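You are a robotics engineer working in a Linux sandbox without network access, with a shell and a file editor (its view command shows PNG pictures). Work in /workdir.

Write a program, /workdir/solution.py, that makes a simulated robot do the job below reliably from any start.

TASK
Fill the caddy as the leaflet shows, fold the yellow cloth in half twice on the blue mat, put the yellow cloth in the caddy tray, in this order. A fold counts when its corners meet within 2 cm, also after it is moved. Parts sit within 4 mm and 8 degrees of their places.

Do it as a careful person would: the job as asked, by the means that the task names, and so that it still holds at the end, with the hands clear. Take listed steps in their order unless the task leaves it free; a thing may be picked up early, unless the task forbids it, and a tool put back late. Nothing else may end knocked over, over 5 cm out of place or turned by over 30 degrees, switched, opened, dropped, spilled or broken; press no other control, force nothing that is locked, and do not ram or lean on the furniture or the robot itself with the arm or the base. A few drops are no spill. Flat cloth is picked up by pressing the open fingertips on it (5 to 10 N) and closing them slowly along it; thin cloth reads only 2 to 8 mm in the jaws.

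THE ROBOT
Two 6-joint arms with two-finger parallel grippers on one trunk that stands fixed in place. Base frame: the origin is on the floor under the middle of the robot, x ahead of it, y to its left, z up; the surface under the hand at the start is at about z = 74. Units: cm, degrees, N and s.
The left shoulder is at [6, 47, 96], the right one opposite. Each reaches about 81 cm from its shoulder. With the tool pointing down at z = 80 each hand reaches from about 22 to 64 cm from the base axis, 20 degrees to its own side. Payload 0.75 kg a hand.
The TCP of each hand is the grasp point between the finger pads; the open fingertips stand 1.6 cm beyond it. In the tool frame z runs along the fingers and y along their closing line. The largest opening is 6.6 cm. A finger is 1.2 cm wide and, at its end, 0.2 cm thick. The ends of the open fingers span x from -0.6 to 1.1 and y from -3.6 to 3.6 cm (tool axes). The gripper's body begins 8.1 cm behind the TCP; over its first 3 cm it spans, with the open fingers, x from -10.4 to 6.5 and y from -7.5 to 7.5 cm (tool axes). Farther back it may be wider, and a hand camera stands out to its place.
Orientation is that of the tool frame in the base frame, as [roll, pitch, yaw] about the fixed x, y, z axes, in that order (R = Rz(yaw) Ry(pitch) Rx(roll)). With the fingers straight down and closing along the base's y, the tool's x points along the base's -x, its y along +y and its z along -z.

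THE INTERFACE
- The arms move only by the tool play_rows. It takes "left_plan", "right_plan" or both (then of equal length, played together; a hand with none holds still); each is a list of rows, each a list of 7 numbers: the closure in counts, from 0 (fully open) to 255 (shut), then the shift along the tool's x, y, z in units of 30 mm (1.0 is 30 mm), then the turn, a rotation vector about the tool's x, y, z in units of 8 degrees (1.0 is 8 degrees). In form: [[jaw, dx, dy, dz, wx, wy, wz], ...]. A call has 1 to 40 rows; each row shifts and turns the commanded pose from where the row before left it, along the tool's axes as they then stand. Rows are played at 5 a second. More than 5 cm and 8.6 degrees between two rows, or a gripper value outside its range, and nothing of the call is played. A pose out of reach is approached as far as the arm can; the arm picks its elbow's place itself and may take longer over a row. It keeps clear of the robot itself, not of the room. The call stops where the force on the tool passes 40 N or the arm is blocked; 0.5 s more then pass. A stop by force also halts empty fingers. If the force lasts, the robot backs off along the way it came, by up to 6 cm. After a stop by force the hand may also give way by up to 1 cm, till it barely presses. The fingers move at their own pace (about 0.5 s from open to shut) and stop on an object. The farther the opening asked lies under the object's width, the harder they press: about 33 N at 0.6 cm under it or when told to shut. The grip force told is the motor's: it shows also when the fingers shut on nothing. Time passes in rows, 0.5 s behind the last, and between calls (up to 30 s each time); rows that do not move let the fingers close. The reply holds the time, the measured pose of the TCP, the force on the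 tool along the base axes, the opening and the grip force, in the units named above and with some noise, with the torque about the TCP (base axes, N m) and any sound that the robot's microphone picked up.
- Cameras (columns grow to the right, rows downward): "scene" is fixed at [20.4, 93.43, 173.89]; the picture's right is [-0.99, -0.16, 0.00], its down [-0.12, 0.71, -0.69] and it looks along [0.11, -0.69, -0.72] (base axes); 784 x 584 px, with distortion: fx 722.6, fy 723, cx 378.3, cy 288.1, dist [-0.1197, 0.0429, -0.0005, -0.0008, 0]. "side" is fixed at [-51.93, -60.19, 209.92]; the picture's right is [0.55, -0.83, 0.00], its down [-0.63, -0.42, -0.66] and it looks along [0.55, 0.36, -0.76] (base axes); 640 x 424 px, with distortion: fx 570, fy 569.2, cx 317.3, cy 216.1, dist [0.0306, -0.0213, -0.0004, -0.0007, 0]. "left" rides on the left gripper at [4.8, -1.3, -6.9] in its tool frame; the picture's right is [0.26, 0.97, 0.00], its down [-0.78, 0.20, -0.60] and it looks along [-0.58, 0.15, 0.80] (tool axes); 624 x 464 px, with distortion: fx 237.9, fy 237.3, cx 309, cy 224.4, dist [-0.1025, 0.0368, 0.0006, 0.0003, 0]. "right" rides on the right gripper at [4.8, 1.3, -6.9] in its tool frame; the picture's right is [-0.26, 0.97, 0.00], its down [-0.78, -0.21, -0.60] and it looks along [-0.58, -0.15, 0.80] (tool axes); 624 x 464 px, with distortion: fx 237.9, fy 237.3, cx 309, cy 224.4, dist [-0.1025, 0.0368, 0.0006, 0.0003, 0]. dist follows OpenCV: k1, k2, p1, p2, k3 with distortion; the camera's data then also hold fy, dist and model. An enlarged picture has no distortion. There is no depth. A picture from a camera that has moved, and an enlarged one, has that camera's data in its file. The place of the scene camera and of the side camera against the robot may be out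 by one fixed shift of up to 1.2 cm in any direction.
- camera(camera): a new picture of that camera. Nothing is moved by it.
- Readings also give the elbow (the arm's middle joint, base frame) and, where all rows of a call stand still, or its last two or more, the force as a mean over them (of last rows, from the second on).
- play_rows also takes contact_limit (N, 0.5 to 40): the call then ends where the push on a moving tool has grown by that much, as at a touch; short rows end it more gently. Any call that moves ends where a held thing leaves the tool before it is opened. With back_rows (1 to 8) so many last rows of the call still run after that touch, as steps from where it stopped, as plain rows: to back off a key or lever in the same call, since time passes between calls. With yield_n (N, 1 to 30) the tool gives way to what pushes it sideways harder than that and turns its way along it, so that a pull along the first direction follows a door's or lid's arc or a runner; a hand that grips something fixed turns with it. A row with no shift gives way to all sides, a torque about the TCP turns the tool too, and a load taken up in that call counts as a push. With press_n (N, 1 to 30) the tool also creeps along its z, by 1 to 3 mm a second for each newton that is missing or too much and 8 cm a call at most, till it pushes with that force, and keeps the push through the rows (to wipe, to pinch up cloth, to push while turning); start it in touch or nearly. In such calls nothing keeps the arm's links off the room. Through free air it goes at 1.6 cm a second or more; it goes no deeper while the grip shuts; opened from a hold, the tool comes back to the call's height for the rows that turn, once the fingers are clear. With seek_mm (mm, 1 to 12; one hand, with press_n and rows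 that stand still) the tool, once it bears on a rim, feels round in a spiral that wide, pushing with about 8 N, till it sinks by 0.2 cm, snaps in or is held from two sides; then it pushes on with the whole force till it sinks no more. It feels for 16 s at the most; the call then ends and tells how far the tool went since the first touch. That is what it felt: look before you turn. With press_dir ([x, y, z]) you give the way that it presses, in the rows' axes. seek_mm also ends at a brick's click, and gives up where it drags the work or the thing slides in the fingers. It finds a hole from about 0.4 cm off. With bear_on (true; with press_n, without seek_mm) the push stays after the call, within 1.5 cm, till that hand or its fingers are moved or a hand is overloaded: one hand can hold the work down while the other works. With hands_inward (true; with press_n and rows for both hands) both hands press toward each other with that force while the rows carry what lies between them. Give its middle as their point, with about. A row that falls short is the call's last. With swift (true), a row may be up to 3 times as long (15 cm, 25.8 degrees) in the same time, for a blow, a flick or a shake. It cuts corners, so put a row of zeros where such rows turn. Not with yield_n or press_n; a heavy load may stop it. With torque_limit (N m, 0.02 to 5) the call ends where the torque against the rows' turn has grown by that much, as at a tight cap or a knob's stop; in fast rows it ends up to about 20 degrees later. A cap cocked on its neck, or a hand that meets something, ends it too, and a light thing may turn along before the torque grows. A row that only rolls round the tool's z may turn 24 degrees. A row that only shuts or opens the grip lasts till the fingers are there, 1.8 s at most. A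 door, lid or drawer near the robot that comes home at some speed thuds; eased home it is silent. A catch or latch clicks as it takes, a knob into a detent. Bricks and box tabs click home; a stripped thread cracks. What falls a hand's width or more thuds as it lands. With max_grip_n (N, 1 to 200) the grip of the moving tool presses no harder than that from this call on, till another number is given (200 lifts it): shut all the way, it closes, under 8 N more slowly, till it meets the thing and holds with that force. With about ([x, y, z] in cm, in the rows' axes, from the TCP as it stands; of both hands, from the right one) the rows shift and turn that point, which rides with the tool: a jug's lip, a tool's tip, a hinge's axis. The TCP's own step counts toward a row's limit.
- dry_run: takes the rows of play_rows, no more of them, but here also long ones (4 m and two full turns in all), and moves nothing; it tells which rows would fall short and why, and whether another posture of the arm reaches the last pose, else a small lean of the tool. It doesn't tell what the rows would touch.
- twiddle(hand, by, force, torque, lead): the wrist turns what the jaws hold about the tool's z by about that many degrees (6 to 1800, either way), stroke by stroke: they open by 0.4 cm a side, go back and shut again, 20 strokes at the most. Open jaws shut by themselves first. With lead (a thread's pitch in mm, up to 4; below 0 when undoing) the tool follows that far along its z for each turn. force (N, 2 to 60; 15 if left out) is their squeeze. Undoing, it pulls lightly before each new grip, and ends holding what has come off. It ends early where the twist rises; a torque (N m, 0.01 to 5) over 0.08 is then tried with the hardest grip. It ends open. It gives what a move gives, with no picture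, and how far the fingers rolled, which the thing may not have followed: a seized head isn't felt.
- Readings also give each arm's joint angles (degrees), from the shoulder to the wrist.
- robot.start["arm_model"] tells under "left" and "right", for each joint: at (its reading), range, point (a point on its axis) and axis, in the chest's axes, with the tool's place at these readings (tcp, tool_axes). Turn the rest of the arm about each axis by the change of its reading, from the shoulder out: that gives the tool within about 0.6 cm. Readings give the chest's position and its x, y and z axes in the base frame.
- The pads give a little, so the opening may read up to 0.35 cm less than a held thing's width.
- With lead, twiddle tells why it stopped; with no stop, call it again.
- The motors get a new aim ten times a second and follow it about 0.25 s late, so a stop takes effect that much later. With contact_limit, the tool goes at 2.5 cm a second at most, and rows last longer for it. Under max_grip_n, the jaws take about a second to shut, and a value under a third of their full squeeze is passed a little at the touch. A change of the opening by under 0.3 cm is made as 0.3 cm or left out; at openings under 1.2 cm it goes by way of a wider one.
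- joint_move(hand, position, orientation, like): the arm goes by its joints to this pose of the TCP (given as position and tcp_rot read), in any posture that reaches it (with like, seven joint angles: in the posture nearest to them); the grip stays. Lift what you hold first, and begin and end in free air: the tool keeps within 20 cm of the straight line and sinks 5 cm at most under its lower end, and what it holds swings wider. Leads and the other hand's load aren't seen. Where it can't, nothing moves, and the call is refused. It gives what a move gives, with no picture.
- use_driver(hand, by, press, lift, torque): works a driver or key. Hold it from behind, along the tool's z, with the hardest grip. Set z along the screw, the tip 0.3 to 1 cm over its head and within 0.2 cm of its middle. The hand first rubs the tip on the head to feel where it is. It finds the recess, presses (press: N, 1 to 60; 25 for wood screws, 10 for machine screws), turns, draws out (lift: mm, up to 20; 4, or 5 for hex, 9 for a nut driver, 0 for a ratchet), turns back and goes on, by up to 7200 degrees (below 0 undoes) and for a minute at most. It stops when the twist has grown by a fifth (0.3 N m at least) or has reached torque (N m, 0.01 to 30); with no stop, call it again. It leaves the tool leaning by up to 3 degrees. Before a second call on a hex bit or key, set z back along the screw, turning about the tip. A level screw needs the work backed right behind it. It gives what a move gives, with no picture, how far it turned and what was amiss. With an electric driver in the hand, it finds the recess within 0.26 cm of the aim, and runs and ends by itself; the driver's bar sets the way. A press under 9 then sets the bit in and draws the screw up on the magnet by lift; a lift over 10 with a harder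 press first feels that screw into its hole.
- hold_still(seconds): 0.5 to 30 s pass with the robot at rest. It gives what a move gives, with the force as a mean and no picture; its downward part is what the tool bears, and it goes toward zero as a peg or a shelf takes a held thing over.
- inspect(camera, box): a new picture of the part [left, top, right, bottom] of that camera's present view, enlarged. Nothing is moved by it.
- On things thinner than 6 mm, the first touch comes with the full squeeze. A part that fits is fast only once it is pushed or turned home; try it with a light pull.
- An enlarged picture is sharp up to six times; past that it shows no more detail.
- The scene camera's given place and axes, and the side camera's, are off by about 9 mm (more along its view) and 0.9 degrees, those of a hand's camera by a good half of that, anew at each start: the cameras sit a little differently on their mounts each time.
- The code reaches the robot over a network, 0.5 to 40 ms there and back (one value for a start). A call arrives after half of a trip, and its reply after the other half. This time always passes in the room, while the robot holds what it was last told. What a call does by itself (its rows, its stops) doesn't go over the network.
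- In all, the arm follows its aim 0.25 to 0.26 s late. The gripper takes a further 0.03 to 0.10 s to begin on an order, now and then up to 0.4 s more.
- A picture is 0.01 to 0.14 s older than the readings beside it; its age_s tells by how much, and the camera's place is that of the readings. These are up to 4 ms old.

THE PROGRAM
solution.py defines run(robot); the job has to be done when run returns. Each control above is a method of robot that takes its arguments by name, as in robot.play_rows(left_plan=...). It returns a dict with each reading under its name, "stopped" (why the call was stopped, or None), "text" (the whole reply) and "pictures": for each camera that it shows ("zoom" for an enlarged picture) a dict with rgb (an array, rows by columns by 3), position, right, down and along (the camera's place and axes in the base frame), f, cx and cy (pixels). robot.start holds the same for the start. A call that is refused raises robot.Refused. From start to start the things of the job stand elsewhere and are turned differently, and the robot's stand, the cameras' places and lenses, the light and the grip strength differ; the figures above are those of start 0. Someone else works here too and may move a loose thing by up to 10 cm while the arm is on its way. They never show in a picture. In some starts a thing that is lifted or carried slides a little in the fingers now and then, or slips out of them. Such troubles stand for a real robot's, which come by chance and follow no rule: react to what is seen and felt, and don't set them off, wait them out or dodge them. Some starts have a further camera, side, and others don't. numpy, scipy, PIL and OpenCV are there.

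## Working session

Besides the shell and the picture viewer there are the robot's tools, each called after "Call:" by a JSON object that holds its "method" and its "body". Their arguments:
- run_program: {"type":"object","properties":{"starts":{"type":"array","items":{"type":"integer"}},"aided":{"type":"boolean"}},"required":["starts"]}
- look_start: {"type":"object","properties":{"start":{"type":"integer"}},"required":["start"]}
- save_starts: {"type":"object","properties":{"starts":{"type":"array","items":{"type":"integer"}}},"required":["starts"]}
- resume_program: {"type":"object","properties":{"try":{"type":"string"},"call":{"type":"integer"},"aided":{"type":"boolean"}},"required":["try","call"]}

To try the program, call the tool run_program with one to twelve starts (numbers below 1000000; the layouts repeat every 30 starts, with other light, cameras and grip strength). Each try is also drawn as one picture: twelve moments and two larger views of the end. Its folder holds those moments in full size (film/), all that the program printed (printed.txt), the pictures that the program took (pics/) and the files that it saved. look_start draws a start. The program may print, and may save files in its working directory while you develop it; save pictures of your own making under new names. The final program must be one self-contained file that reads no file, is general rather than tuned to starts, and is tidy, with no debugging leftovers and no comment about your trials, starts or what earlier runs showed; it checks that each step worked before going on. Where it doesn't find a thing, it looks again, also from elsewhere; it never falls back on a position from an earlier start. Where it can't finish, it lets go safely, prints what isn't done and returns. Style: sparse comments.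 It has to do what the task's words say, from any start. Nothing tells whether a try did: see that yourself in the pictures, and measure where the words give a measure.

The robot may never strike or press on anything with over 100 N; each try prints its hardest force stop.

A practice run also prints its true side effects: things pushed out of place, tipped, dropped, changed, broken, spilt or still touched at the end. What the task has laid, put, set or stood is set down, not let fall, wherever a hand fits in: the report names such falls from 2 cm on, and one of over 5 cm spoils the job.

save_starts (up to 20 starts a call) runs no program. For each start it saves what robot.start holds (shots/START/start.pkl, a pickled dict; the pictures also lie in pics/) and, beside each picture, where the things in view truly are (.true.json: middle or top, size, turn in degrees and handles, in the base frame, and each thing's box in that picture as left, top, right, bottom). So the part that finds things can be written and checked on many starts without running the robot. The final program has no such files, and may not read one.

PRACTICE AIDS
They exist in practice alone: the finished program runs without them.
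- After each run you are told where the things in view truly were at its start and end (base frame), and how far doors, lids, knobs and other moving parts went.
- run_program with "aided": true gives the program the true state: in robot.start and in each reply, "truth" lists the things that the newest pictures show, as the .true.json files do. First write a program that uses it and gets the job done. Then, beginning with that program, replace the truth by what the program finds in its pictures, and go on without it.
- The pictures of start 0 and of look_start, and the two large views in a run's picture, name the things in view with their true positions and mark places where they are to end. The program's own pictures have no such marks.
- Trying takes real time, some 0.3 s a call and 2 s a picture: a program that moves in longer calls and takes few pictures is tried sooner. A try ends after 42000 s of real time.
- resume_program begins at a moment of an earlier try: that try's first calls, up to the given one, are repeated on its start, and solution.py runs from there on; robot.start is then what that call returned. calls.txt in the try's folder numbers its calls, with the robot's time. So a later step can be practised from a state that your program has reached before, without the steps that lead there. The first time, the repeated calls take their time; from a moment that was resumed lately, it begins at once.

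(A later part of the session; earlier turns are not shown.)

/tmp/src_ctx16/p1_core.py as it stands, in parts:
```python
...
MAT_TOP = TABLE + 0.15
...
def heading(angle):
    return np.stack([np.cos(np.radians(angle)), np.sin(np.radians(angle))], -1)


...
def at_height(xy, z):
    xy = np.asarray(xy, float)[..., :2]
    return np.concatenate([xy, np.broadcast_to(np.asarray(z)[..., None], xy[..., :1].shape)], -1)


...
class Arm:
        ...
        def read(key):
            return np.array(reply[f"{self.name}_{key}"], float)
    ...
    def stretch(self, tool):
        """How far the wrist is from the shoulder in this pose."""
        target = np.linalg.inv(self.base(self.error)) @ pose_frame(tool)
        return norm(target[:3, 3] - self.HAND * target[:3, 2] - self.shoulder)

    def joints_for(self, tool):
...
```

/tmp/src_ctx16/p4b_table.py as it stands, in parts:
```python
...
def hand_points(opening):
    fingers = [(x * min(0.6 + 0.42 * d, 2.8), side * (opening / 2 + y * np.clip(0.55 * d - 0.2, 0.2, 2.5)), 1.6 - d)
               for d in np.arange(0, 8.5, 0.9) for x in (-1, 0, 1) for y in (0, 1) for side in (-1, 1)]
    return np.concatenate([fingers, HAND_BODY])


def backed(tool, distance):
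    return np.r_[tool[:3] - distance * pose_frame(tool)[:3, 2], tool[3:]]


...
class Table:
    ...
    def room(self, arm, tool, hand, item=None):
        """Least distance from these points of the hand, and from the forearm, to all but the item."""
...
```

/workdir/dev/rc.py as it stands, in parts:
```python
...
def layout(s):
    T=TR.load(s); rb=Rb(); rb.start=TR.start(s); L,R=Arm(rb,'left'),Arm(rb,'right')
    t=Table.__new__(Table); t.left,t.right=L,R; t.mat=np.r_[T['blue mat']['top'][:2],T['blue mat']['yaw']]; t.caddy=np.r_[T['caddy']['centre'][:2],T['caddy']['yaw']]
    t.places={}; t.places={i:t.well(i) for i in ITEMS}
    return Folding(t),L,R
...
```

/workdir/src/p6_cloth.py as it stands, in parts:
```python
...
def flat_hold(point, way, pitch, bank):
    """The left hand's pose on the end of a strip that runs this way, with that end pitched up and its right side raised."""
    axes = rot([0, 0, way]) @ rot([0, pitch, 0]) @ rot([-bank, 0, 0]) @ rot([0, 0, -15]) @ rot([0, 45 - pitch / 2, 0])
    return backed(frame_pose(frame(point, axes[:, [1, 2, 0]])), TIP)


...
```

```bash
cd /workdir && cat src/p6_cloth.py; cat dev/fake.py; cat dev/cy.py; cat dev/y1.py; cat dev/mk.sh
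```

```text
# ---------------------------------------------------------------- seeing and holding cloth

CLOTH = 29.5
CREASE = CLOTH / 2
CORNERS = CLOTH * np.array([(0, 0), (1, 0), (1, 1), (0, 1)])
TIP = 1.6

Corner = namedtuple("Corner", "point inward blunt")
# Its corners go round from the near right by the far right; tips are the rim's nearest points to them.
Outline = namedtuple("Outline", "corners tips sides yaw")


class Patch:
    """The cloth as it lies on the table, seen from above."""

    CELL = 0.15

    def __init__(self, views, near, level=MAT_TOP + 0.3, grounds=("blue", "wood")):
        spots = grid(near, 45, self.CELL)
        yellow, ground = np.zeros((2,) + spots.shape[:2], bool)
        for view in views:
            pixels = view.project(at_height(spots, level))
            yellow |= sample(view.mask("yellow"), pixels) > 0.5
            ground |= sample(sum(map(view.mask, grounds)) > 0, pixels) > 0.5
        ground = cv2.morphologyEx(np.uint8(ground), cv2.MORPH_OPEN, disc(2)) > 0
        mask = ndimage.binary_fill_holes(largest(cv2.morphologyEx(np.uint8(yellow & ~ground), cv2.MORPH_CLOSE, disc(2))))
        self.points, self.area = spots[mask], mask.sum() * self.CELL ** 2
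        if self.area < 15:
            raise Trouble("the cloth is not in view")
        columns, rows = cv2.findContours(np.uint8(mask), cv2.RETR_EXTERNAL, cv2.CHAIN_APPROX_NONE)[0][0][:, 0].T
        self.middle, self.rim = self.points.mean(0), spots[rows, columns]
        self.bare = cv2.dilate(np.uint8(ground), disc(5))[rows, columns] > 0
        self.tree = KDTree(self.points)

    def inward(self, point, radius=4):
        return unit(self.points[self.tree.query_ball_point(point, radius)].mean(0) - point)

    def corner(self, way, near=None, span=np.inf):
        """Where the rim's sides meet. Blunt tells how unlike a square corner it is: 1 is 12 degrees or 0.6 cm amiss."""
        point = self.farthest(way, near, span)
        rim = np.roll(self.rim, -norm(self.rim - point).argmin(), 0) - point
        sides = [side[np.abs(np.maximum.accumulate(norm(side)) - 3.7) < 2] for side in (rim, rim[::-1])]
        if min(map(len, sides)) < 5:
            return Corner(point, -unit(way), np.inf)
        ways = np.array([unit((norm(side) - norm(side).mean()) @ side) for side in sides])
        normals = left_of(ways)
        vertex = np.linalg.lstsq(normals, [side.mean(0) @ n for side, n in zip(sides, normals)], rcond=None)[0]
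        blunt = max(abs(np.degrees(np.arcsin(ways[0] @ ways[1]))) / 12, (norm(rim - vertex).min() - 0.2) / 0.6)
        if blunt > 1.5:
            return Corner(point, self.inward(point), blunt)
        return Corner(point + vertex, unit(ways.sum(0)), blunt)

    def farthest(self, way, near=None, span=np.inf):
        rim = self.rim if near is None else self.rim[self.bare & (norm(self.rim - near) < span)]
        if not len(rim):
            raise Trouble("the cloth's corner is not where it was")
        return rim[rim @ unit(way) > (rim @ unit(way)).max() - 0.1].mean(0)

    def outline(self, yaw):
        """The four straight sides that fit the rim."""
        yaw += wrap(cv2.minAreaRect(np.float32(self.rim))[2] - yaw, 90)
        ends, lines = [self.farthest(heading(yaw + turn)) for turn in (-135, -45, 45, 135, -135)], []
        for start, end in zip(ends, ends[1:]):
            along, aside = local(np.r_[(start + end) / 2, bearing(end - start)], self.rim).T
            side = self.rim[(np.abs(along) < 0.4 * norm(end - start)) & (aside < 4)]
            line = cv2.fitLine(np.float32([start, *side, end]), cv2.DIST_HUBER, 0.3, 0.01, 0.01)[:, 0]
            lines.append(np.cross([*line[2:], 1], [*line[:2], 0]) * np.sign(line[:2] @ (end - start)))
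        corners = np.cross(np.roll(lines, 1, 0), lines)
        corners = corners[:, :2] / np.maximum(corners[:, 2:], 0.01)
        return Outline(corners, self.nearest(corners), norm(np.roll(corners, -1, 0) - corners), yaw)

    def square(self, outline):
        """The place of the near right corner if the cloth lay open, with its near edge where it is."""
        def misfit(place):
            x, y = local(place, self.rim[::2]).T
            off = np.max([-x, x - CLOTH, -y, y - CLOTH], 0)
            return np.maximum(off, 3 * off)

        right, left = outline.corners[[0, 3]]
        yaw = bearing(left - right) - 90
        starts = [np.r_[corner, yaw] for corner in (right, left - CLOTH * unit(left - right))]
        places = [robust_fit(misfit, start, start, (2, 2, 5), 0.2)[0] for start in starts]
        return min(places, key=lambda place: np.minimum(np.abs(misfit(place)), 1).sum())

    def nearest(self, points):
        return self.rim[KDTree(self.rim).query(points)[1]]


def largest(mask):
    labels, _ = ndimage.label(mask)
    return labels == 1 + np.bincount(labels.ravel(), minlength=2)[1:].argmax()


def lowest_corner(views, grip):
    """A point a little above the lowest one of the cloth that hangs from the grip."""
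    heights = np.arange(max(grip[2] - 1.45 * CLOTH, RIM + 2), grip[2] - 0.3 * CLOTH, 0.3)
    spots = np.array([at_height(grid(grip, 13, 0.3), z) for z in heights])
    votes, fingers = np.zeros(spots.shape[:3]), np.all([view.mask("dark") for view in views], 0)
    for view in views:
        near = cv2.dilate(cv2.erode(np.uint8(view.mask("yellow")), disc(1)), disc(16))
        yellow = cv2.dilate(cv2.erode(near & view.mask("straw"), disc(1)), disc(3))
        votes += sample(np.maximum(yellow, 0.6 * fingers), view.project(spots))
    hull = spots[largest(votes > 2.5)]
    if len(hull) < 300:
        raise Trouble("the hanging cloth's lowest corner was not seen")
    tip = np.median(hull[hull[:, 2] < hull[0, 2] + 0.1], 0)
    return tip + 2.0 * unit(hull[norm(hull - tip) < 3.5].mean(0) - tip)


def fingertips(arm):
    return (arm.tool @ [0, 0, TIP, 1])[:3]


def check_hold(*arms):
    for arm in arms:
        if arm.gap < 0.035:
            raise Trouble(f"the {arm.name} hand does not hold the cloth")


def hand_cloud(arm, tool):
    matrix, wrist = pose_frame(tool), backed(tool, arm.HAND)[:3]
    way = at_height(-arm.outward(wrist), 0.5)
    forearm = wrist + block((0, 12), (-3, 3), (-3, 3)) @ [way, at_height(left_of(way), 0), (0, 0, 1)]
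    return np.concatenate([hand_points(arm.OPEN) @ matrix[:3, :3].T + matrix[:3, 3], forearm])


def dangling(arm, point, spin, lean=(0, 0)):
    """The pose with the fingertips at this point in the air, leaning farther out only where it must."""
    out = arm.outward(point)
    most = min(48 + 3 * (point[2] - TABLE), 90) - lean @ out
    for short in range(30):
        for tilt in sorted(np.arange(-40, max(most, 1), 3), key=abs):
            tool = backed(pose(point[:2] - short * out, point[2], spin, lean + tilt * out), TIP)
            if arm.stretch(tool) < 60 and arm.reaches(tool, 57.5 + norm(tool[3:5]) / 18):
                return tool
    raise Trouble(f"the {arm.name} hand cannot hold the cloth there")


def reachable(arm, tool):
    return dangling(arm, backed(tool, -TIP)[:3], tool[5], tool[3:5])


def tilted(point, spin, tilt):
    """The pose with both fingertips at this point."""
    return backed(pose(point, point[2], spin, tilt * heading(spin)), TIP)


def level(point, way, back=0):
    """The pose with level fingers that point this way, at the point or so far short of it."""
    return backed(pose(point, point[2], way, 90 * heading(way)), back)


def rolled(point, yaw, roll=0, tilt=0):
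    """The pose with the fingertips on the point and the wrist rolled to the right and tilted back."""
    axes = rot([0, 0, yaw]) @ rot([roll, 0, 0]) @ rot([0, -tilt, 0]) @ np.diag([-1, 1, -1])
    return backed(frame_pose(frame(point, axes)), TIP)


def flat_hold(point, way, pitch, bank):
    """The left hand's pose on the end of a strip that runs this way, with that end pitched up and its right side raised."""
    axes = rot([0, 0, way]) @ rot([0, pitch, 0]) @ rot([-bank, 0, 0]) @ rot([0, 0, -15]) @ rot([0, 45 - pitch / 2, 0])
    return backed(frame_pose(frame(point, axes[:, [1, 2, 0]])), TIP)


def sweep(stops, step=3.0, wait=1):
    """Move one or both hands through their stops, keeping time with each other."""
    legs = {arm: [arm.pose, *map(arm.unwound, poses)] for arm, poses in stops.items()}
    counts = row_count(np.diff(list(legs.values()), axis=1), step).max(0)
    paths = {arm: sum(map(arm.leg, poses, poses[1:], counts), []) for arm, poses in legs.items()}
    holders = [arm for arm in paths if arm.opening == 0 and arm.gap > 0.08]
    for _ in range(4):
        stopped = follow(paths, wait=wait)
        if not stopped and all(norm(arm.pose[:3] - path[-1][:3]) < 5 for arm, path in paths.items()):
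            return
        check_hold(*holders)
        if "left the tool" not in (stopped or ""):
            mark('short', None, why=stopped, off=[arm.pose - path[-1] for arm, path in paths.items()])  # dev
            break
        done = sum(norm(np.array(path)[:, :3] - arm.pose[:3]) for arm, path in paths.items()).argmin()
        paths = {arm: path[done:] for arm, path in paths.items()}
    raise Trouble("a move was stopped")


def press(plans, force):
    """Play rows with the fingertips of one or both hands pressed down."""
    down = unit(-sum(arm.tool[2, :3] for arm in plans)).tolist()
    reply = next(iter(plans)).robot.play_rows(
        **{f"{arm.name}_plan": rows for arm, rows in plans.items()}, press_n=force, press_dir=down)
    for arm in plans:
        arm.note(reply)
    if reply["stopped"] and "left the tool" not in reply["stopped"]:
        raise Trouble("a hand was stopped on the cloth")


def stroke(arm, way, opening, count):
    """Rows that take the hand this way along the table while its jaws go to the opening."""
    step, rows = np.r_[at_height(way, 0) @ arm.tool[:3, :3] / 3 / count, 0, 0, 0], []
    for arm.opening in np.linspace(arm.opening, opening, count + 1)[1:]:
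        rows.append(arm.row(step))
    return rows + [arm.row()]


def rocking(arm, angle):
    return [arm.row((0, 0, 0, angle / 8, 0, 0)), arm.row()]


def slope(arm):
    """By how many degrees the fingertips are out of level."""
    return np.degrees(-arm.tool[2, 1] / arm.tool[2, 2])


def touch(tools, opening, force):
    for arm in tools:
        arm.opening = opening
    sweep({arm: [shifted(tool, z=1.5)] for arm, tool in tools.items()})
    for arm, tool in tools.items():
        arm.settle(shifted(tool, z=0.6), 0.2, 3, height=0.4)
    press({arm: [arm.row()] * 5 for arm in tools}, force)


def pinch(tools, openings, force=8):
    """Pinch up cloth, from ever wider openings until it holds. A narrow one takes only the top layer."""
    for opening in openings:
        touch(tools, opening, force)
        mark('pressed', next(iter(tools)), aim=np.array([backed(t, -TIP)[:2] for t in tools.values()]))  # dev
        press({arm: rocking(arm, slope(arm)) + stroke(arm, (0, 0), 0, 6) for arm in tools}, force)
        follow({arm: [shifted(arm.pose, z=z) for z in (0, 0.7, 1.4, 2.2)] for arm in tools}, wait=1)
        mark('pinched', next(iter(tools)), opening=opening, gap=[10 * arm.gap for arm in tools])  # dev
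        if all(arm.gap > 0.11 for arm in tools):
            return
    for arm in tools:
        arm.jaws(opening)
    raise Trouble("a hand does not get hold of the cloth")


def release(*arms, way=(0, 0)):
    for arm in arms:
        arm.opening = 2.5
    sweep({arm: [arm.pose] * 2 for arm in arms})
    follow({arm: [reachable(arm, shifted(arm.pose, np.multiply(way, min(z / 4, 1)), z)) for z in (2, 4, 7, 11)]
            for arm in arms})
# kinematic dry run of the folding on all layouts
exec(open('/workdir/dev/rc.py').read().split("if __name__")[0])
V=len(sys.argv)==2
S=dict(poly=None,tag='',log={},F=None,place=[])
def put(a,t): a.joints=a.joints_for(t); a.reading=a.chain(a.joints)
def worst(k,v):
    d=S['log'].setdefault(S['tag'],{}); d[k]=min(d.get(k,99),v)
def follow(paths,wait=0,**o):
    F=S['F']; ends=[norm(np.subtract(*[backed(paths[a][-1] if k and a in paths else a.pose,-TIP)[:3] for a in (F.left,F.right)])) for k in (0,1)]
    for i in range(len(next(iter(paths.values())))):
        for a,p in paths.items():
            t=p[i]; j=a.joints_for(t); n=a.name[0].upper()
            worst(n+'far',60.7-a.stretch(t)); worst(n+'near',a.stretch(t)-20); worst(n+'lim',min(173-abs(j[3]),173-abs(j[5]),124-j[4])); worst(n+'up',69-j[1]); V and j[1]>70 and print(S['tag'],n,t.round(),j[1].round()); worst(n+'jump',60-np.abs(j-a.joints).max())
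            worst(n+'room',F.table.room(a,t,hand_points(a.opening))+.3); put(a,t)
        if F.left.opening==0==F.right.opening: worst('span',max(ends)+.5-norm(fingertips(F.left)-fingertips(F.right)))
        if norm(F.left.pose[:3]-F.right.pose[:3])<35 and (i%2==0): worst('hands',KDTree(hand_cloud(F.left,F.left.pose)).query(hand_cloud(F.right,F.right.pose)[120:])[0].min()-1)
def play(a,rows,**o): a.gap=.25 if a.opening==0 else a.opening; return {'stopped':None}
Arm.play=play
def press(plans,force):
    for a in plans: play(a,[])
class FV:
    def project(s,p): return (p[...,:2]+[0,60])*5
    def mask(s,n):
        m=cv2.fillPoly(np.zeros((700,500),np.uint8),[np.int32(s.project(S['poly']))],1)>0
        return m if n=='yellow' else ~m
def look(a): return FV()
def mark(tag,arm=None,**k):
    if tag not in('pressed','pinched'): S['tag']=tag
    if tag=='shut': rect(S['F'].goal,14.75,14.75)
def rect(p,x,y): S['poly']=placed(p,[(0,0),(x,0),(x,y),(0,y)])
cp=Folding.choose_place
def choose_place(s,size,*a):
    p=cp(s,size,*a); rect(p+S['err'],*size); S['place'].append('%d,%d,%d/%.0f'%(*p,outside(s.table.mat,MAT_SIZE,placed(p,[(0,0),(size[0],0),size,(0,size[1])])).max())); return p
Folding.choose_place=choose_place
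exec([l for l in open('/workdir/dev/cy.py') if l.startswith('CHOICES')][0]); P.update({k:v[0] for k,v in CHOICES.items()}); P.update(even=9,blunt=99,square=99)
if __name__=='__main__':
  for n in map(int,sys.argv[1:]) if len(sys.argv)>1 else range(30):
    S.update(log={},place=[],tag='flip',err=np.zeros(3)); F,L,R=layout(n); S['F']=F; why=''
    try:
        p=F.find_cloth(F.at(11,14)[:2]); S['log']={}; F.turn_over(p.outline(F.yaw)); p=F.find_cloth(F.at(11,14)[:2]); S['tag']='f1'
        F.store(F.second_fold(F.first_fold(p)))
    except Trouble as e: why='!%s %s'%(S['tag'],e) if S['tag']!='stored' else ''
    print(n,*S['place'],*['%s:%s%.1f'%(t,k,v) for t,d in S['log'].items() for k,v in d.items() if v<0],why,flush=True)
import traceback
SHOTS = {'hung', 'hung1', 'hung2', 'combed', 'fail', 'short'}
LIMIT = 4200
CHOICES = dict(apex=[2], ridge=[-135], hem=[3.1], side=[2.5], open=[4], lack=[.9], flat=[1.0], deep=[2.2], even=[2.5], blunt=[4], square=[4], crease=[14.6], rtilt=[25], slope=[47], bite=[2.7])
def cycles(F):
    rng = np.random.default_rng(); LOG['state']['bench'] = F.bench; t0 = time.time(); quick = 0
    while time.time() - t0 < LIMIT and quick < 4:
        CYCLE[0] += 1; t1 = NOW[0]
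        P.update({k: v[rng.integers(len(v))] for k, v in CHOICES.items()})
        try:
            F.fold_and_store()
        except Trouble as e: mark('fail', None, why=str(e))
        except Exception: mark('fail', None, why=traceback.format_exc()[-400:])
        try:
            if any(m['tag'] == 'stored' for m in LOG['marks'][-2:]): F.take_back()
            F.put_down()
        except Exception as e: mark('fail', None, why='putdown ' + repr(e))
        for a in (F.left, F.right): a.untangle()
        quick = quick + 1 if NOW[0] - t1 < 40 else 0; dump()
def go(F, L, R): cycles(F)
import traceback
def run(robot):
    robot = Spy(robot); L, R = Arm(robot, 'left'), Arm(robot, 'right'); ROBOT[:] = robot, L, R
    rng = np.random.default_rng(); out = []
    try:
        s = survey_table(robot, L, R); table = Table(s)
        LOG['state'] = dict(L=L.error, R=R.error, mat=s.mat, caddy=s.caddy, bal=(L.balance, R.balance))
        try: Filling(table).fill()
        except Exception as e:
            print(traceback.format_exc()[-300:])
            for a in (L, R): a.jaws(6.6); a.move(raised(a.pose, 95))
        LOG['state']['caddy_end'] = table.caddy; note_('FILLED')
        cycles(Folding(table))
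    except Exception: print(traceback.format_exc()[-600:])
    finally: dump(); print('t', NOW[0], round(time.time() - T0))
#!/bin/sh
# dev/mk.sh experiment.py : solution.py = sources (without the final run) + hook + experiment
cd /workdir; cat $(ls src/p*.py | grep -v p9_) dev/hook.py "$@" > solution.py; python3 -m py_compile solution.py
```

```bash
cd /workdir && sed -n 268,285p src/p7_fold.py; cat dev/hook.py; cat dev/rs.py; cat dev/rc.py | head -30
```

```text
        sweep({left: [dangling(left, anchor + rot(at_height(-angle * self.across, 0)) @ edge, tool[5])
                      for angle in (30, 60, 90)]})
        mark('paged', left)  # dev

    def spread(self, hang):
        """Hang the cloth from both hands and draw it away over the mat, so that its free corners lie near."""
        span = min(norm(fingertips(self.left) - fingertips(self.right)), CLOTH - 5)
        sweep({arm: [dangling(arm, at_height(fingertips(arm), 91), arm.pose[5])] for arm in (self.left, self.right)},
              4, wait=0)
        self.carry(span - 1, (8, hang + 5))
        self.straighten(span, hang - 7)
        self.carry(span, (-4, hang + 5))
        mark('hung')  # dev
        self.carry(span, (-3, hang + 2), (4, hang - 2), (12, hang - 9), (hang - 5, 7), (hang, 2))
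        release(self.left, self.right, way=3 * self.ahead)

    def turn_over(self, outline):
        """Pinch up the near edge and spread the cloth anew. What was tucked under then lies on top."""

import pickle, time
np.set_printoptions(precision=2, suppress=True, linewidth=200)
LOG = dict(views=[], ev=[]); T0 = time.time(); TRUTH = {}; LAST = {}; NCALL = [0]; NOW = [0]
def note_(*a):
    with open('log.txt', 'a') as f: print('[%d %.0f %.0f]' % (NCALL[0], NOW[0], time.time() - T0), *a, file=f)
def dump(): pickle.dump(LOG, open('log.pkl', 'wb'))
class Spy:
    def __init__(s, robot):
        s.r = robot; s.start = robot.start; s.Refused = robot.Refused; s.take(robot.start)
        LOG['start'] = {k: v for k, v in robot.start.items() if k != 'pictures'}
    def take(s, r):
        LAST.update({a: b for a, b in r.items() if a.startswith(('left_', 'right_'))})
        NOW[0] = r.get('time', NOW[0]) or 0
        for t in r.get('truth') or []: TRUTH[t['name']] = dict(t, at=NCALL[0])
    def __getattr__(s, k):
        def f(**kw):
            r = getattr(s.r, k)(**kw); NCALL[0] += 1; s.take(r)
            if r.get('stopped'): note_('STOP', k, r['stopped'])
            if k == 'play_rows':
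                x = [l for l in r['text'].split('\n') if not l.startswith(('left_', 'right_', 'time', 'chest'))]
                if any(w in ' '.join(x) for w in ('short', 'not ', 'reach', 'limit')): note_('TEXT', ' | '.join(x)[:400])
            for name, pic in (r.get('pictures') or {}).items():
                LOG['views'].append(dict(call=NCALL[0], cam=kw.get('camera'), pic={a: b for a, b in pic.items() if a != 'rgb'},
                    reply=dict(LAST, truth=r.get('truth'))))
            return r
        return f
def shot(robot, tag, cam='scene'):
    robot.camera(camera=cam); t = TRUTH['yellow cloth']; LOG['views'][-1]['tag'] = tag
    note_('SHOT', tag, t['at'] == NCALL[0], t['own_corners'], t['lies_open'], t['top_z'], {k: v for k, v in t.items() if k not in ('name', 'centre', 'corners', 'top_z', 'own_corners', 'lies_open', 'box', 'at')})
ROBOT = []; LOG['marks'] = []; CYCLE = [0]; P = {}
def mark(tag, arm=None, **kw):
    if arm is not None: look(arm)
    t = TRUTH.get('yellow cloth') or {}
    if arm is not None and t and t['at'] != NCALL[0] or tag in SHOTS: ROBOT[0].camera(camera='scene'); t = TRUTH.get('yellow cloth') or {}
    LOG['views'][-1]['tag'] = '%d %s' % (CYCLE[0], tag)
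    LOG['marks'].append(dict(kw, tag=tag, cycle=CYCLE[0], call=NCALL[0], t=NOW[0], view=len(LOG['views']) - 1, P=dict(P), arm=arm and arm.name,
        c=np.array(t.get('own_corners', np.zeros((4, 3)))), open=t.get('lies_open'), top=t.get('top_z'), fresh=t.get('at') == NCALL[0],
        **{a.name: dict(tool=a.tool, gap=float(a.gap), force=a.force) for a in ROBOT[1:]}))
    note_('MARK', tag, *['%.2f' % a.gap for a in ROBOT[1:]], kw)
SHOTS = set()
def where(item):
    t = TRUTH.get(item.name) or {}
    return np.r_[t.get('centre', [0, 0, 0]), t.get('tilt', 0)]
import traceback
def setup(robot):
    robot, L, R, mat, caddy = restore(robot); ROBOT[:] = robot, L, R
    T = Table.__new__(Table); T.left, T.right, T.mat, T.caddy, T.places = L, R, mat, caddy, {}
    T.places = {i: T.well(i) for i in ITEMS}
    for a in (L, R): a.opening = 0.0 if a.gap < 1 else float(a.gap)
    return Folding(T), L, R
def run(robot):
    try: go(*setup(robot))
    except Trouble as e: print(e)
    except Exception: print(traceback.format_exc()[-500:])
    finally: dump(); print('t', NOW[0], round(time.time() - T0))
exec(open('/workdir/dev/off.py').read())
exec(open('/workdir/dev/cy.py').read()); P={k:v[0] for k,v in CHOICES.items()}
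def mark(*a,**k): pass
def layout(s):
    T=TR.load(s); rb=Rb(); rb.start=TR.start(s); L,R=Arm(rb,'left'),Arm(rb,'right')
    t=Table.__new__(Table); t.left,t.right=L,R; t.mat=np.r_[T['blue mat']['top'][:2],T['blue mat']['yaw']]; t.caddy=np.r_[T['caddy']['centre'][:2],T['caddy']['yaw']]
    t.places={}; t.places={i:t.well(i) for i in ITEMS}
    return Folding(t),L,R
def tilt(f):
    try: return '%2.0f'%norm(list(f().values())[0][3:5])
    except Trouble: return 'XX'
if __name__=='__main__':
  for s in range(30):
    F,L,R=layout(s); at=lambda x,y:F.at(x,y)[:2]; o=''
    for d in ((0,0),(3,0),(-3,0),(0,3)):
        o+=' '+tilt(lambda:F.both_reaching(*[([p+d[0]*F.ahead+d[1]*F.across,p],bearing(a.outward(p))-a.side*np.arange(0,61,10)) for a,p in ((R,at(2.7,2.7)),(L,at(26.8,26.8)))]))
    o+=' f1 '+tilt(lambda:F.both_reaching(([at(14.75,3)],[F.yaw+90]),([at(14.75,26.5)],[F.yaw-90])))
    o+=' p '+tilt(lambda:{0:F.reaching(L,[at(14.75,5.5)],[F.yaw-90],20)})+str(next(((sh,t) for sh in range(12) for t in range(40,61,5) if R.reaches(tilted(F.at(14.75,2.8-sh,4),F.yaw+90,t),59)),None))
    t=rolled(F.at(7.5,14.75),F.yaw); o+=' f2 %.0f'%L.stretch(t)
    try: o+=' lay %s'%np.round(local(F.bench,F.choose_lay(F.yaw)))
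    except Trouble: o+=' lay XX'
    print(s,F.bench.round(),'off %.1f'%outside(F.table.mat,MAT_SIZE,np.array([at(x,y) for x in (0,CLOTH) for y in (0,CLOTH)])).max(),o)
```

```bash
cd /workdir && time python3 dev/fake.py
```

```text
0 31,5,-12/-2 32,6,-24/-2 31,11,-60/0 strip:Lroom-1.6 
1 33,1,3/-0 32,12,-42/-2 30,11,-60/-0 strip:Lroom-1.9 
2 28,5,0/-1 26,14,-45/-3 27,18,-75/0 
3 32,3,-3/-2 32,7,-24/-2 30,11,-60/-0 strip:Lroom-2.0 
4 27,17,-3/3 26,26,-45/0 27,29,-81/1 !strip the left hand does not reach the strip's end
5 33,0,3/-1 33,10,-45/-2 31,11,-60/-0 strip:Lroom-1.3 
6 29,13,0/4 26,20,-39/-0 27,25,-84/1 hung1:span-0.3 !strip the left hand does not reach the strip's end
7 30,0,6/-1 27,11,-45/-2 27,11,-63/-2 
8 28,16,-3/3 27,26,-42/1 30,32,-99/1 hung1:Rlim-6.3 hung1:Rjump-287.2 !strip the left hand does not reach the strip's end
9 29,7,-6/-2 28,12,-27/-2 27,20,-81/-1 hung:Rroom-0.1 !strip the left hand does not reach the strip's end
10 29,14,-3/1 29,24,-45/1 29,29,-93/1 hung1:Rlim-1.8 hung1:Rjump-283.7 !strip the left hand does not reach the strip's end
11 36,8,-9/0 38,15,-45/1 36,15,-66/4 passed:Rup-0.3 
12 34,5,0/1 34,13,-39/-2 31,16,-66/-0 passed:Rup-0.6 strip:Lroom-1.2 
13 29,-2,3/1 28,4,-30/-2 26,7,-60/-1 
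14 29,4,3/3 29,8,-15/-3 26,13,-66/1 
15 29,3,3/-2 26,13,-45/-2 27,16,-75/-2 
16 33,2,-6/-2 33,7,-27/-2 31,11,-60/1 strip:Lroom-0.9 
17 28,7,0/-1 27,15,-42/-2 27,18,-75/-2 
18 29,6,3/-1 27,15,-33/-2 27,20,-81/-2 !strip the left hand does not reach the strip's end
19 34,3,0/-0 33,13,-45/-2 31,13,-60/-0 strip:Lroom-1.0 
20 30,-9,3/-2 30,0,-45/-2 27,7,-60/-0 
21 28,13,-3/0 26,22,-45/-1 28,27,-90/-1 passed:Rup-1.3 !strip the left hand does not reach the strip's end
22 30,7,-12/-2 31,8,-18/-2 30,16,-69/1 strip:Lroom-2.2 
23 28,-1,0/3 28,3,-30/-1 26,6,-60/-0 
24 29,5,3/-0 27,14,-33/-2 27,22,-90/-1 !strip the left hand does not reach the strip's end
25 31,8,-9/-2 31,9,-15/-2 30,17,-69/1 strip:Lroom-1.8 
26 32,6,-12/-2 32,8,-21/-2 32,14,-60/1 strip:Lroom-0.3 
27 28,8,0/2 29,14,-24/-2 28,24,-90/-1 !strip the left hand does not reach the strip's end
28 37,12,-12/1 39,20,-45/1 38,19,-66/6 hung1:span-0.1 
29 29,6,3/6 29,9,-9/-2 27,22,-90/3 hung1:Lroom-1.4 !strip the left hand does not reach the strip's end
real	1m2.993s
user	1m3.157s
sys	0m0.241s
```

```bash
cd /workdir && cat src/p4b_table.py; cat > /tmp/k1.py <<'E'
exec(open('/workdir/dev/rc.py').read().split("if __name__")[0])
np.set_printoptions(precision=1,suppress=True,linewidth=200)
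for n,strip in ((0,(31,11,-60)),(25,(30,17,-69)),(4,(27,29,-81)),(8,(30,32,-99)),(9,(27,20,-81)),(24,(27,22,-90)),(4,(33,29,-81)),(4,(30,26,-60))):
    F,L,R=layout(n); strip=np.array(strip,float); way=strip[2]+90
    rise=at_height(heading(strip[2])*np.cos(np.radians(47)),np.sin(np.radians(47)))
    t=flat_hold(at_height(strip[:2]+2.7*heading(way),MAT_TOP)+4*rise,way,0,35)
    print(n,strip,t,'st %.1f'%L.stretch(t),L.joints_for(t),'room %.1f'%F.table.room(L,t,hand_points(6)), 'back %.1f'%L.stretch(backed(t,5)),L.joints_for(backed(t,5)), '%.1f'%F.table.room(L,backed(t,5),hand_points(6)))
E
python3 /tmp/k1.py
```

```text
# ---------------------------------------------------------------- room for the hands

def block(*spans):
    ticks = [np.linspace(low, high, int((high - low) / 1.7) + 2) for low, high in spans]
    return np.stack(np.meshgrid(*ticks), -1).reshape(-1, 3)


HAND_BODY = np.concatenate([block((-1.9, 2.4), (-7.5, 7.5), (-9.8, -7)), block((3, 6.7), (-2.4, 2.4), (-9.3, -7)),
                            block((-3.6, 2.5), (-3, 3), (-22, -10)), block((-10.6, -4), (-2.4, 2.4), (-14, -9.7))])


def hand_points(opening):
    fingers = [(x * min(0.6 + 0.42 * d, 2.8), side * (opening / 2 + y * np.clip(0.55 * d - 0.2, 0.2, 2.5)), 1.6 - d)
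               for d in np.arange(0, 8.5, 0.9) for x in (-1, 0, 1) for y in (0, 1) for side in (-1, 1)]
    return np.concatenate([fingers, HAND_BODY])


def backed(tool, distance):
    return np.r_[tool[:3] - distance * pose_frame(tool)[:3, 2], tool[3:]]


def local(place, points):
    return placed(np.array([0, 0, -place[2]]), np.asarray(points)[..., :2] - place[:2])


def outside(place, size, points):
    """How far the points lie outside a rectangle; negative inside it."""
    return (np.abs(local(place, points)) - size / 2).max(-1)


class Table:
    """Where things stand, and how much room they leave a hand."""

    def __init__(self, survey):
        self.left, self.right = survey.arms
        self.mat, self.caddy, self.places = survey.mat, survey.caddy, {}
        for item in ITEMS:
            spots = self.ground(self.caddy, 42)
            sure, place = find_standing(survey.views, item, spots[spots[:, 2] == TABLE])
            if sure > 0.35:
                self.places[item] = place

    def well(self, item):
        return Place(placed(self.caddy, [item.well, WELL_ROW, FLOOR]), UP)

    def move_caddy(self, caddy):
        seated = [item for item, place in self.places.items() if norm(place.foot - self.well(item).foot) < 0.1]
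        self.caddy = caddy
        self.places.update({item: self.well(item) for item in seated})

    def ground(self, near, span):
        """Spots on the table and in the tray."""
        spots = grid(near, span, 0.4).reshape(-1, 2)
        within = outside(self.caddy, CADDY_SIZE, spots) < 0
        free = ~within | (local(self.caddy, spots)[:, 1] < WELL_ROW - 3)
        return at_height(spots, np.where(within, FLOOR, TABLE))[free & (spots[:, 0] > STAND_FRONT) | ~free.any()]

    def room(self, arm, tool, hand, item=None):
        """Least distance from these points of the hand, and from the forearm, to all but the item."""
        matrix = pose_frame(tool)
        wrist = backed(tool, arm.HAND)[:3]
        forearm = wrist - at_height(np.outer(range(0, 25, 3), arm.outward(wrist)), 4)
        points = np.concatenate([hand @ matrix[:3, :3].T + matrix[:3, 3], forearm])
        xy, z = points[:, :2], points[:, 2]
        back, off = local(self.caddy, xy)[:, 1], outside(self.caddy, CADDY_SIZE, xy)
        top = np.where(norm(points - tool[:3]) > 6, z - TABLE, np.inf)
        stand = np.maximum(xy[:, 0] - STAND_FRONT - 1, z - STAND_TOP)
        leaflet = np.maximum(19 + 0.5 * (z - TABLE) - back, z - 101)
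        walls = np.maximum(np.abs(off + 0.25) - 0.25, z - WALL_TOP)
        wells = np.max([off, WELL_ROW - 3 - back, z - RIM], 0) + 0.7
        items = []
        for other, (foot, axis) in self.places.items():
            aside, along = norm(np.cross(points - foot, axis)), (points - foot) @ axis
            items += [np.max([aside - width / 2, along - height, -along], 0) for width, height
                      in ((other.width, other.shoulder), (other.cap_width, other.height)) if other is not item]
        return np.min([top, stand, leaflet, walls, wells, *items])
0 [ 31.  11. -60.] [ 33.3  10.2  77.8  60.9  -9.8 -60.1] st 36.5 [ -73.7   40.3  117.2  101.9   54.4 -103.8] room -0.9 back 34.4 [ -80.5   34.7  122.1   95.    56.9 -102.6] -1.9
25 [ 30.  17. -69.] [ 32.2  15.9  77.8  58.6 -19.2 -69.1] st 28.7 [ -69.8   35.7  134.7  123.6   56.  -119.9] room -1.0 back 25.7 [ -77.8   29.3  141.1  115.3   57.2 -119.1] -2.9
4 [ 27.  29. -81.] [ 28.9  27.4  77.8  53.4 -31.  -81.1] st 15.8 [ -54.5   39.3  161.   158.4   80.4 -137.4] room -2.1 back 11.3 [ -65.7   36.4  169.8  149.    83.7 -144. ] -4.6
8 [ 30.  32. -99.] [ 31.3  29.9  77.8  41.2 -45.9 -99.1] st 16.6 [ -16.3   38.2  159.5 -151.6   77.  -119.6] room 0.2 back 12.4 [  -3.7   33.9  167.7 -141.    77.9 -113.7] -2.0
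9 [ 27.  20. -81.] [ 28.9  18.4  77.8  53.4 -31.  -81.1] st 22.9 [ -68.8   34.6  146.9  141.8   62.9 -130. ] room -2.1 back 19.0 [ -77.6   28.1  154.6  133.6   63.6 -131.3] -4.6
24 [ 27.  22. -90.] [ 28.6  20.2  77.8  47.9 -38.9 -90.1] st 20.1 [ -60.3   35.3  152.5  160.    69.  -132. ] room -2.2 back 15.5 [ -66.8   29.8  161.7  154.5   72.  -134.6] -4.5
4 [ 33.  29. -81.] [ 34.9  27.4  77.8  53.4 -31.  -81.1] st 19.4 [ -38.2   35.7  153.8  172.5   71.1 -130.4] room 0.2 back 14.5 [ -40.9   30.7  163.6  170.2   75.8 -131.7] 0.1
4 [ 30.  26. -60.] [ 32.3  25.2  77.8  60.9  -9.8 -60.1] st 22.7 [ -64.8   34.6  147.2  125.1   62.7 -130.7] room -1.0 back 19.9 [ -75.9   28.   152.9  113.7   62.1 -130. ] -2.9
```

```bash
cd /workdir && cp -r src /tmp/src_ctx17
cat dev/ed.py dev/tg.py dev/tt.py dev/ms.py dev/s2.py dev/st55.py | cut -c1-260; grep -n "def park" -A8 src/*.py; grep -n "def facing" -A10 src/*.py; grep -n "def within_reach" -A10 src/*.py; grep -n "^CLEAR" src/*.py; grep -n "def magnify" -A12 src/*.py
```

```text
def ed(f,*pairs):
    f='/workdir/'+f; s=open(f).read()
    for a,b in zip(pairs[::2],pairs[1::2]):
        if isinstance(a,tuple):
            i=s.index(a[0]); j=s.index(a[1],i) if a[1] else len(s); s=s[:i]+b+s[j:]
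        else:
            assert s.count(a)==1,(s.count(a),a); s=s.replace(a,b)
    open(f,'w').write(s)
import sys
exec(open('/workdir/dev/off.py').read())
# tg.py RUNGLOB tags cols [cycles] [full]: crops round the cloth for tagged views
import re
def crop(im,w):
    h=cv2.cvtColor(cv2.GaussianBlur(im,(0,0),1.5),cv2.COLOR_BGR2HSV)
    m=cv2.morphologyEx(cv2.inRange(h,(20,165,50),(30,255,255)),cv2.MORPH_OPEN,disc(2)); n,lab,st,_=cv2.connectedComponentsWithStats(cv2.dilate(m,disc(8)))
    x,y,bw,bh=st[1+st[1:,4].argmax(),:4] if n>1 and 'full' not in sys.argv else (0,0,im.shape[1],im.shape[0]); b=[x,y,x+bw,y+bh]; r=max(bw,bh,90)*(.5 if 'full' in sys.argv else .56); k=w/2/r
    return cv2.warpAffine(cv2.GaussianBlur(im,(0,0),max(.3,.4/k)),np.array([[k,0,w/2-k*(b[0]+b[2])/2],[0,k,w/2-k*(b[1]+b[3])/2]]),(w,w),flags=cv2.INTER_CUBIC)
cols=int(sys.argv[3]); w=min(1200//cols,400); ims=[]; tags=[]
for run in sorted(glob.glob('/workdir/runs/'+sys.argv[1]+('' if '_' in sys.argv[1] else '*'))):
    D=load(run.split('/')[-1])
    for m in D['marks']:
        if re.fullmatch(sys.argv[2],m['tag']) and (len(sys.argv)<5 or sys.argv[4] in ('all','full') or str(m['cycle']) in sys.argv[4].split(',') or '%s.%d'%(run.split('start')[-1],m['cycle']) in sys.argv[4].split(',')):
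            ims.append(crop(marked(D,m["view"]),w)); tags.append('%s.%d %s'%(run.split('start')[-1],m['cycle'],m['tag']))
mont(ims[:48],'/workdir/view/a.png',cols,1,tags); print(len(ims))
import sys,re
exec(open('/workdir/dev/off.py').read())
# tt.py RUNGLOB tags cols half [cycles]: top views (merged from the last hand views) at marks
cols=int(sys.argv[3]); half=float(sys.argv[4]); w=min(1200//cols,400); ims=[]; tags=[]
for run in sorted(glob.glob('/workdir/runs/'+sys.argv[1]+('' if '_' in sys.argv[1] else '*'))):
    D=load(run.split('/')[-1]); M=D['marks']
    for k,m in enumerate(M):
        name='%s.%d'%(run.split('start')[-1],m['cycle'])
        if re.fullmatch(sys.argv[2],m['tag']) and (len(sys.argv)<6 or str(m['cycle']) in sys.argv[5].split(',') or name in sys.argv[5].split(',')):
            ids=[i for i in range(max(m['view']-3,M[k-1]['view']+1 if k else 0),m['view']+1)] or [m['view']]
            t=[t for i in ids for t in D['views'][i]['reply'].get('truth') or [] if t['name']=='yellow cloth']
            c=t[-1]['centre'][:2] if t else m.get('middle',m['c'].mean(0)[:2])
            tops=[top(D,i,c,half,2*half/(w-1)*1.0001)[:w-1,:w-1] for i in ids]
            ims.append(cv2.resize(max(tops,key=lambda im:cv2.inRange(cv2.cvtColor(im,cv2.COLOR_BGR2HSV),(18,140,50),(32,255,255)).sum()),(w,w))); tags.append(name+' '+m['tag'])
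mont(ims[:48],'/workdir/view/a.png',cols,1,tags); print(len(ims))
import sys,re
exec(open('/workdir/dev/off.py').read())
np.set_printoptions(precision=1)
def tips(m,a): return (m[a]['tool']@[0,0,1.6,1])[:3]
def fmt(v): return re.sub(r'\s+',' ',str(np.round(v,1).tolist() if not isinstance(v,(str,type(None))) else v)).replace(', ',',')
STD=('tag','cycle','call','t','view','P','arm','c','open','top','fresh','left','right')
if __name__=='__main__':
  for run in sorted(glob.glob('/workdir/runs/'+sys.argv[1]+('' if '_' in sys.argv[1] else '*'))):
    for m in pickle.load(open(run+'/log.pkl','rb'))['marks']:
        if re.fullmatch(sys.argv[2],m['tag']) and (len(sys.argv)<4 or str(m['cycle']) in sys.argv[3].split(',') or '%s.%d'%(run.split('start')[-1],m['cycle']) in sys.argv[3].split(',')):
            print('%s.%d'%(run.split('start')[-1],m['cycle']),m['tag'],'v%d'%m['view'],*[k+'='+fmt(v) for k,v in m.items() if k not in STD],'c',fmt(m['c']),'L',fmt(tips(m,'left')),'R',fmt(tips(m,'right')))
exec(open('/workdir/dev/off.py').read())
# right corners (top, bottom) in the strip's axes through the beak
for run in sorted(glob.glob('/workdir/runs/'+sys.argv[1]+'*')):
    M=pickle.load(open(run+'/log.pkl','rb'))['marks']
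    for m in M:
        if 'place' in m: f=m
        if m['tag']=='strip':
            l=local(f['place'],f['c']); ids=[norm(l-q).argmin() for q in ((0,0),(29.5,0))]; S=np.r_[m['tip'],bearing(m['far']-m['tip'])-90]
            print('\n%s.%d'%(run.split('start')[-1],m['cycle']),'top%d'%ids[0],end=' ')
        if m['tag'] in('strip','before','shut'):
            c=np.c_[local(S,m['c']),m['c'][:,2]-74.3][ids]
            print(m['tag'][:2],'(%.1f %.1f %.1f|%.1f %.1f %.1f)'%tuple(c.ravel()),'g%.1f'%m['gap'] if 'gap' in m else '',end=' ')
        if m['tag']=='square': print('SQ%.1f'%norm(m['c'][:,None]-m['c']).max(),end='')
STATE = {'L': np.array([-0.083, -0.1617, 0.4626, -1.0204, -1.7145, -0.3931, 0.0826, -0.0693, 0.0889, -0.1553, -0.0672, -0.2, 0.5085, 0.9793, 0.0966, 0.1856, 0.2633]), 'R': np.array([0.6908, 0.0364, 0.2527, -3.4082, -0.0204, -2.4372, -0.0975, 0.0818, -0.1285, -
def restore(robot):
    robot = Spy(robot); L, R = Arm(robot, 'left'), Arm(robot, 'right'); LOG['state'] = STATE
    L.error, R.error = STATE['L'], STATE['R']; L.balance, R.balance = np.float32(STATE['bal'])
    return robot, L, R, STATE['mat'], STATE.get('caddy_end', STATE['caddy'])
src/p3_survey.py:237:def park(arm):
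src/p3_survey.py-238-    rest = pose((30, 48 * arm.side), 106, 0)
src/p3_survey.py-239-    if norm(arm.pose[:3] - rest[:3]) > 4:
src/p3_survey.py-240-        travel(arm, rest)
src/p3_survey.py-241-
src/p3_survey.py-242-
src/p3_survey.py-243-def survey_table(robot, left, right):
src/p3_survey.py-244-    survey = Survey((left, right))
src/p3_survey.py-245-    views = [View(arm, robot.start["pictures"][arm.name]) for arm in (left, right)]
src/p2_view.py:109:def facing(point, distance, spin, lean=(0, 0)):
src/p2_view.py-110-    """The pose from which the hand's camera sees the point clear of the fingers."""
src/p2_view.py-111-    tool = pose(point, point[2], spin, lean)
src/p2_view.py-112-    tool[:3] -= pose_frame(tool)[:3, :3] @ [4.8 - 0.2 * distance, 0, distance - 6.9]
src/p2_view.py-113-    return tool
src/p2_view.py-114-
src/p3_survey.py:224:def within_reach(arm, tool):
src/p3_survey.py-225-    """The pose, drawn toward the shoulder or pushed from it as far as the arm needs."""
src/p3_survey.py-226-    options = (shifted(tool, way * size * arm.outward(tool)) for size in range(60) for way in (-1, 1))
src/p3_survey.py-227-    return next((option for option in options if arm.reaches(option, 57)), tool)
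src/p3_survey.py-228-
src/p3_survey.py-229-
src/p3_survey.py-230-def travel(arm, tool):
src/p3_survey.py-231-    """Go there over the top of everything on the table."""
src/p3_survey.py-232-    arm.untangle()
src/p3_survey.py-233-    if arm.move(raised(arm.pose, CLEAR), raised(tool, CLEAR), tool, wait=1):
src/p3_survey.py-234-        raise Trouble(f"the {arm.name} arm was stopped on its way")
src/p3_survey.py:221:CLEAR = TABLE + 19
src/p2_view.py:101:def magnify(view, point, radius):
src/p2_view.py-102-    """An enlarged picture of what lies within the radius of the point."""
src/p2_view.py-103-    half = radius * view.focal[0] / norm(point - view.frame[:3, 3])
src/p2_view.py-104-    centre = np.clip(view.project(point), half, view.size - half)
src/p2_view.py-105-    box = [int(edge) for edge in (*(centre - half), *(centre + half))]
src/p2_view.py-106-    return View(view.arm, view.arm.robot.inspect(camera=view.arm.name, box=box)["pictures"]["zoom"])
src/p2_view.py-107-
src/p2_view.py-108-
src/p2_view.py-109-def facing(point, distance, spin, lean=(0, 0)):
src/p2_view.py-110-    """The pose from which the hand's camera sees the point clear of the fingers."""
src/p2_view.py-111-    tool = pose(point, point[2], spin, lean)
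src/p2_view.py-112-    tool[:3] -= pose_frame(tool)[:3, :3] @ [4.8 - 0.2 * distance, 0, distance - 6.9]
src/p2_view.py-113-    return tool
```

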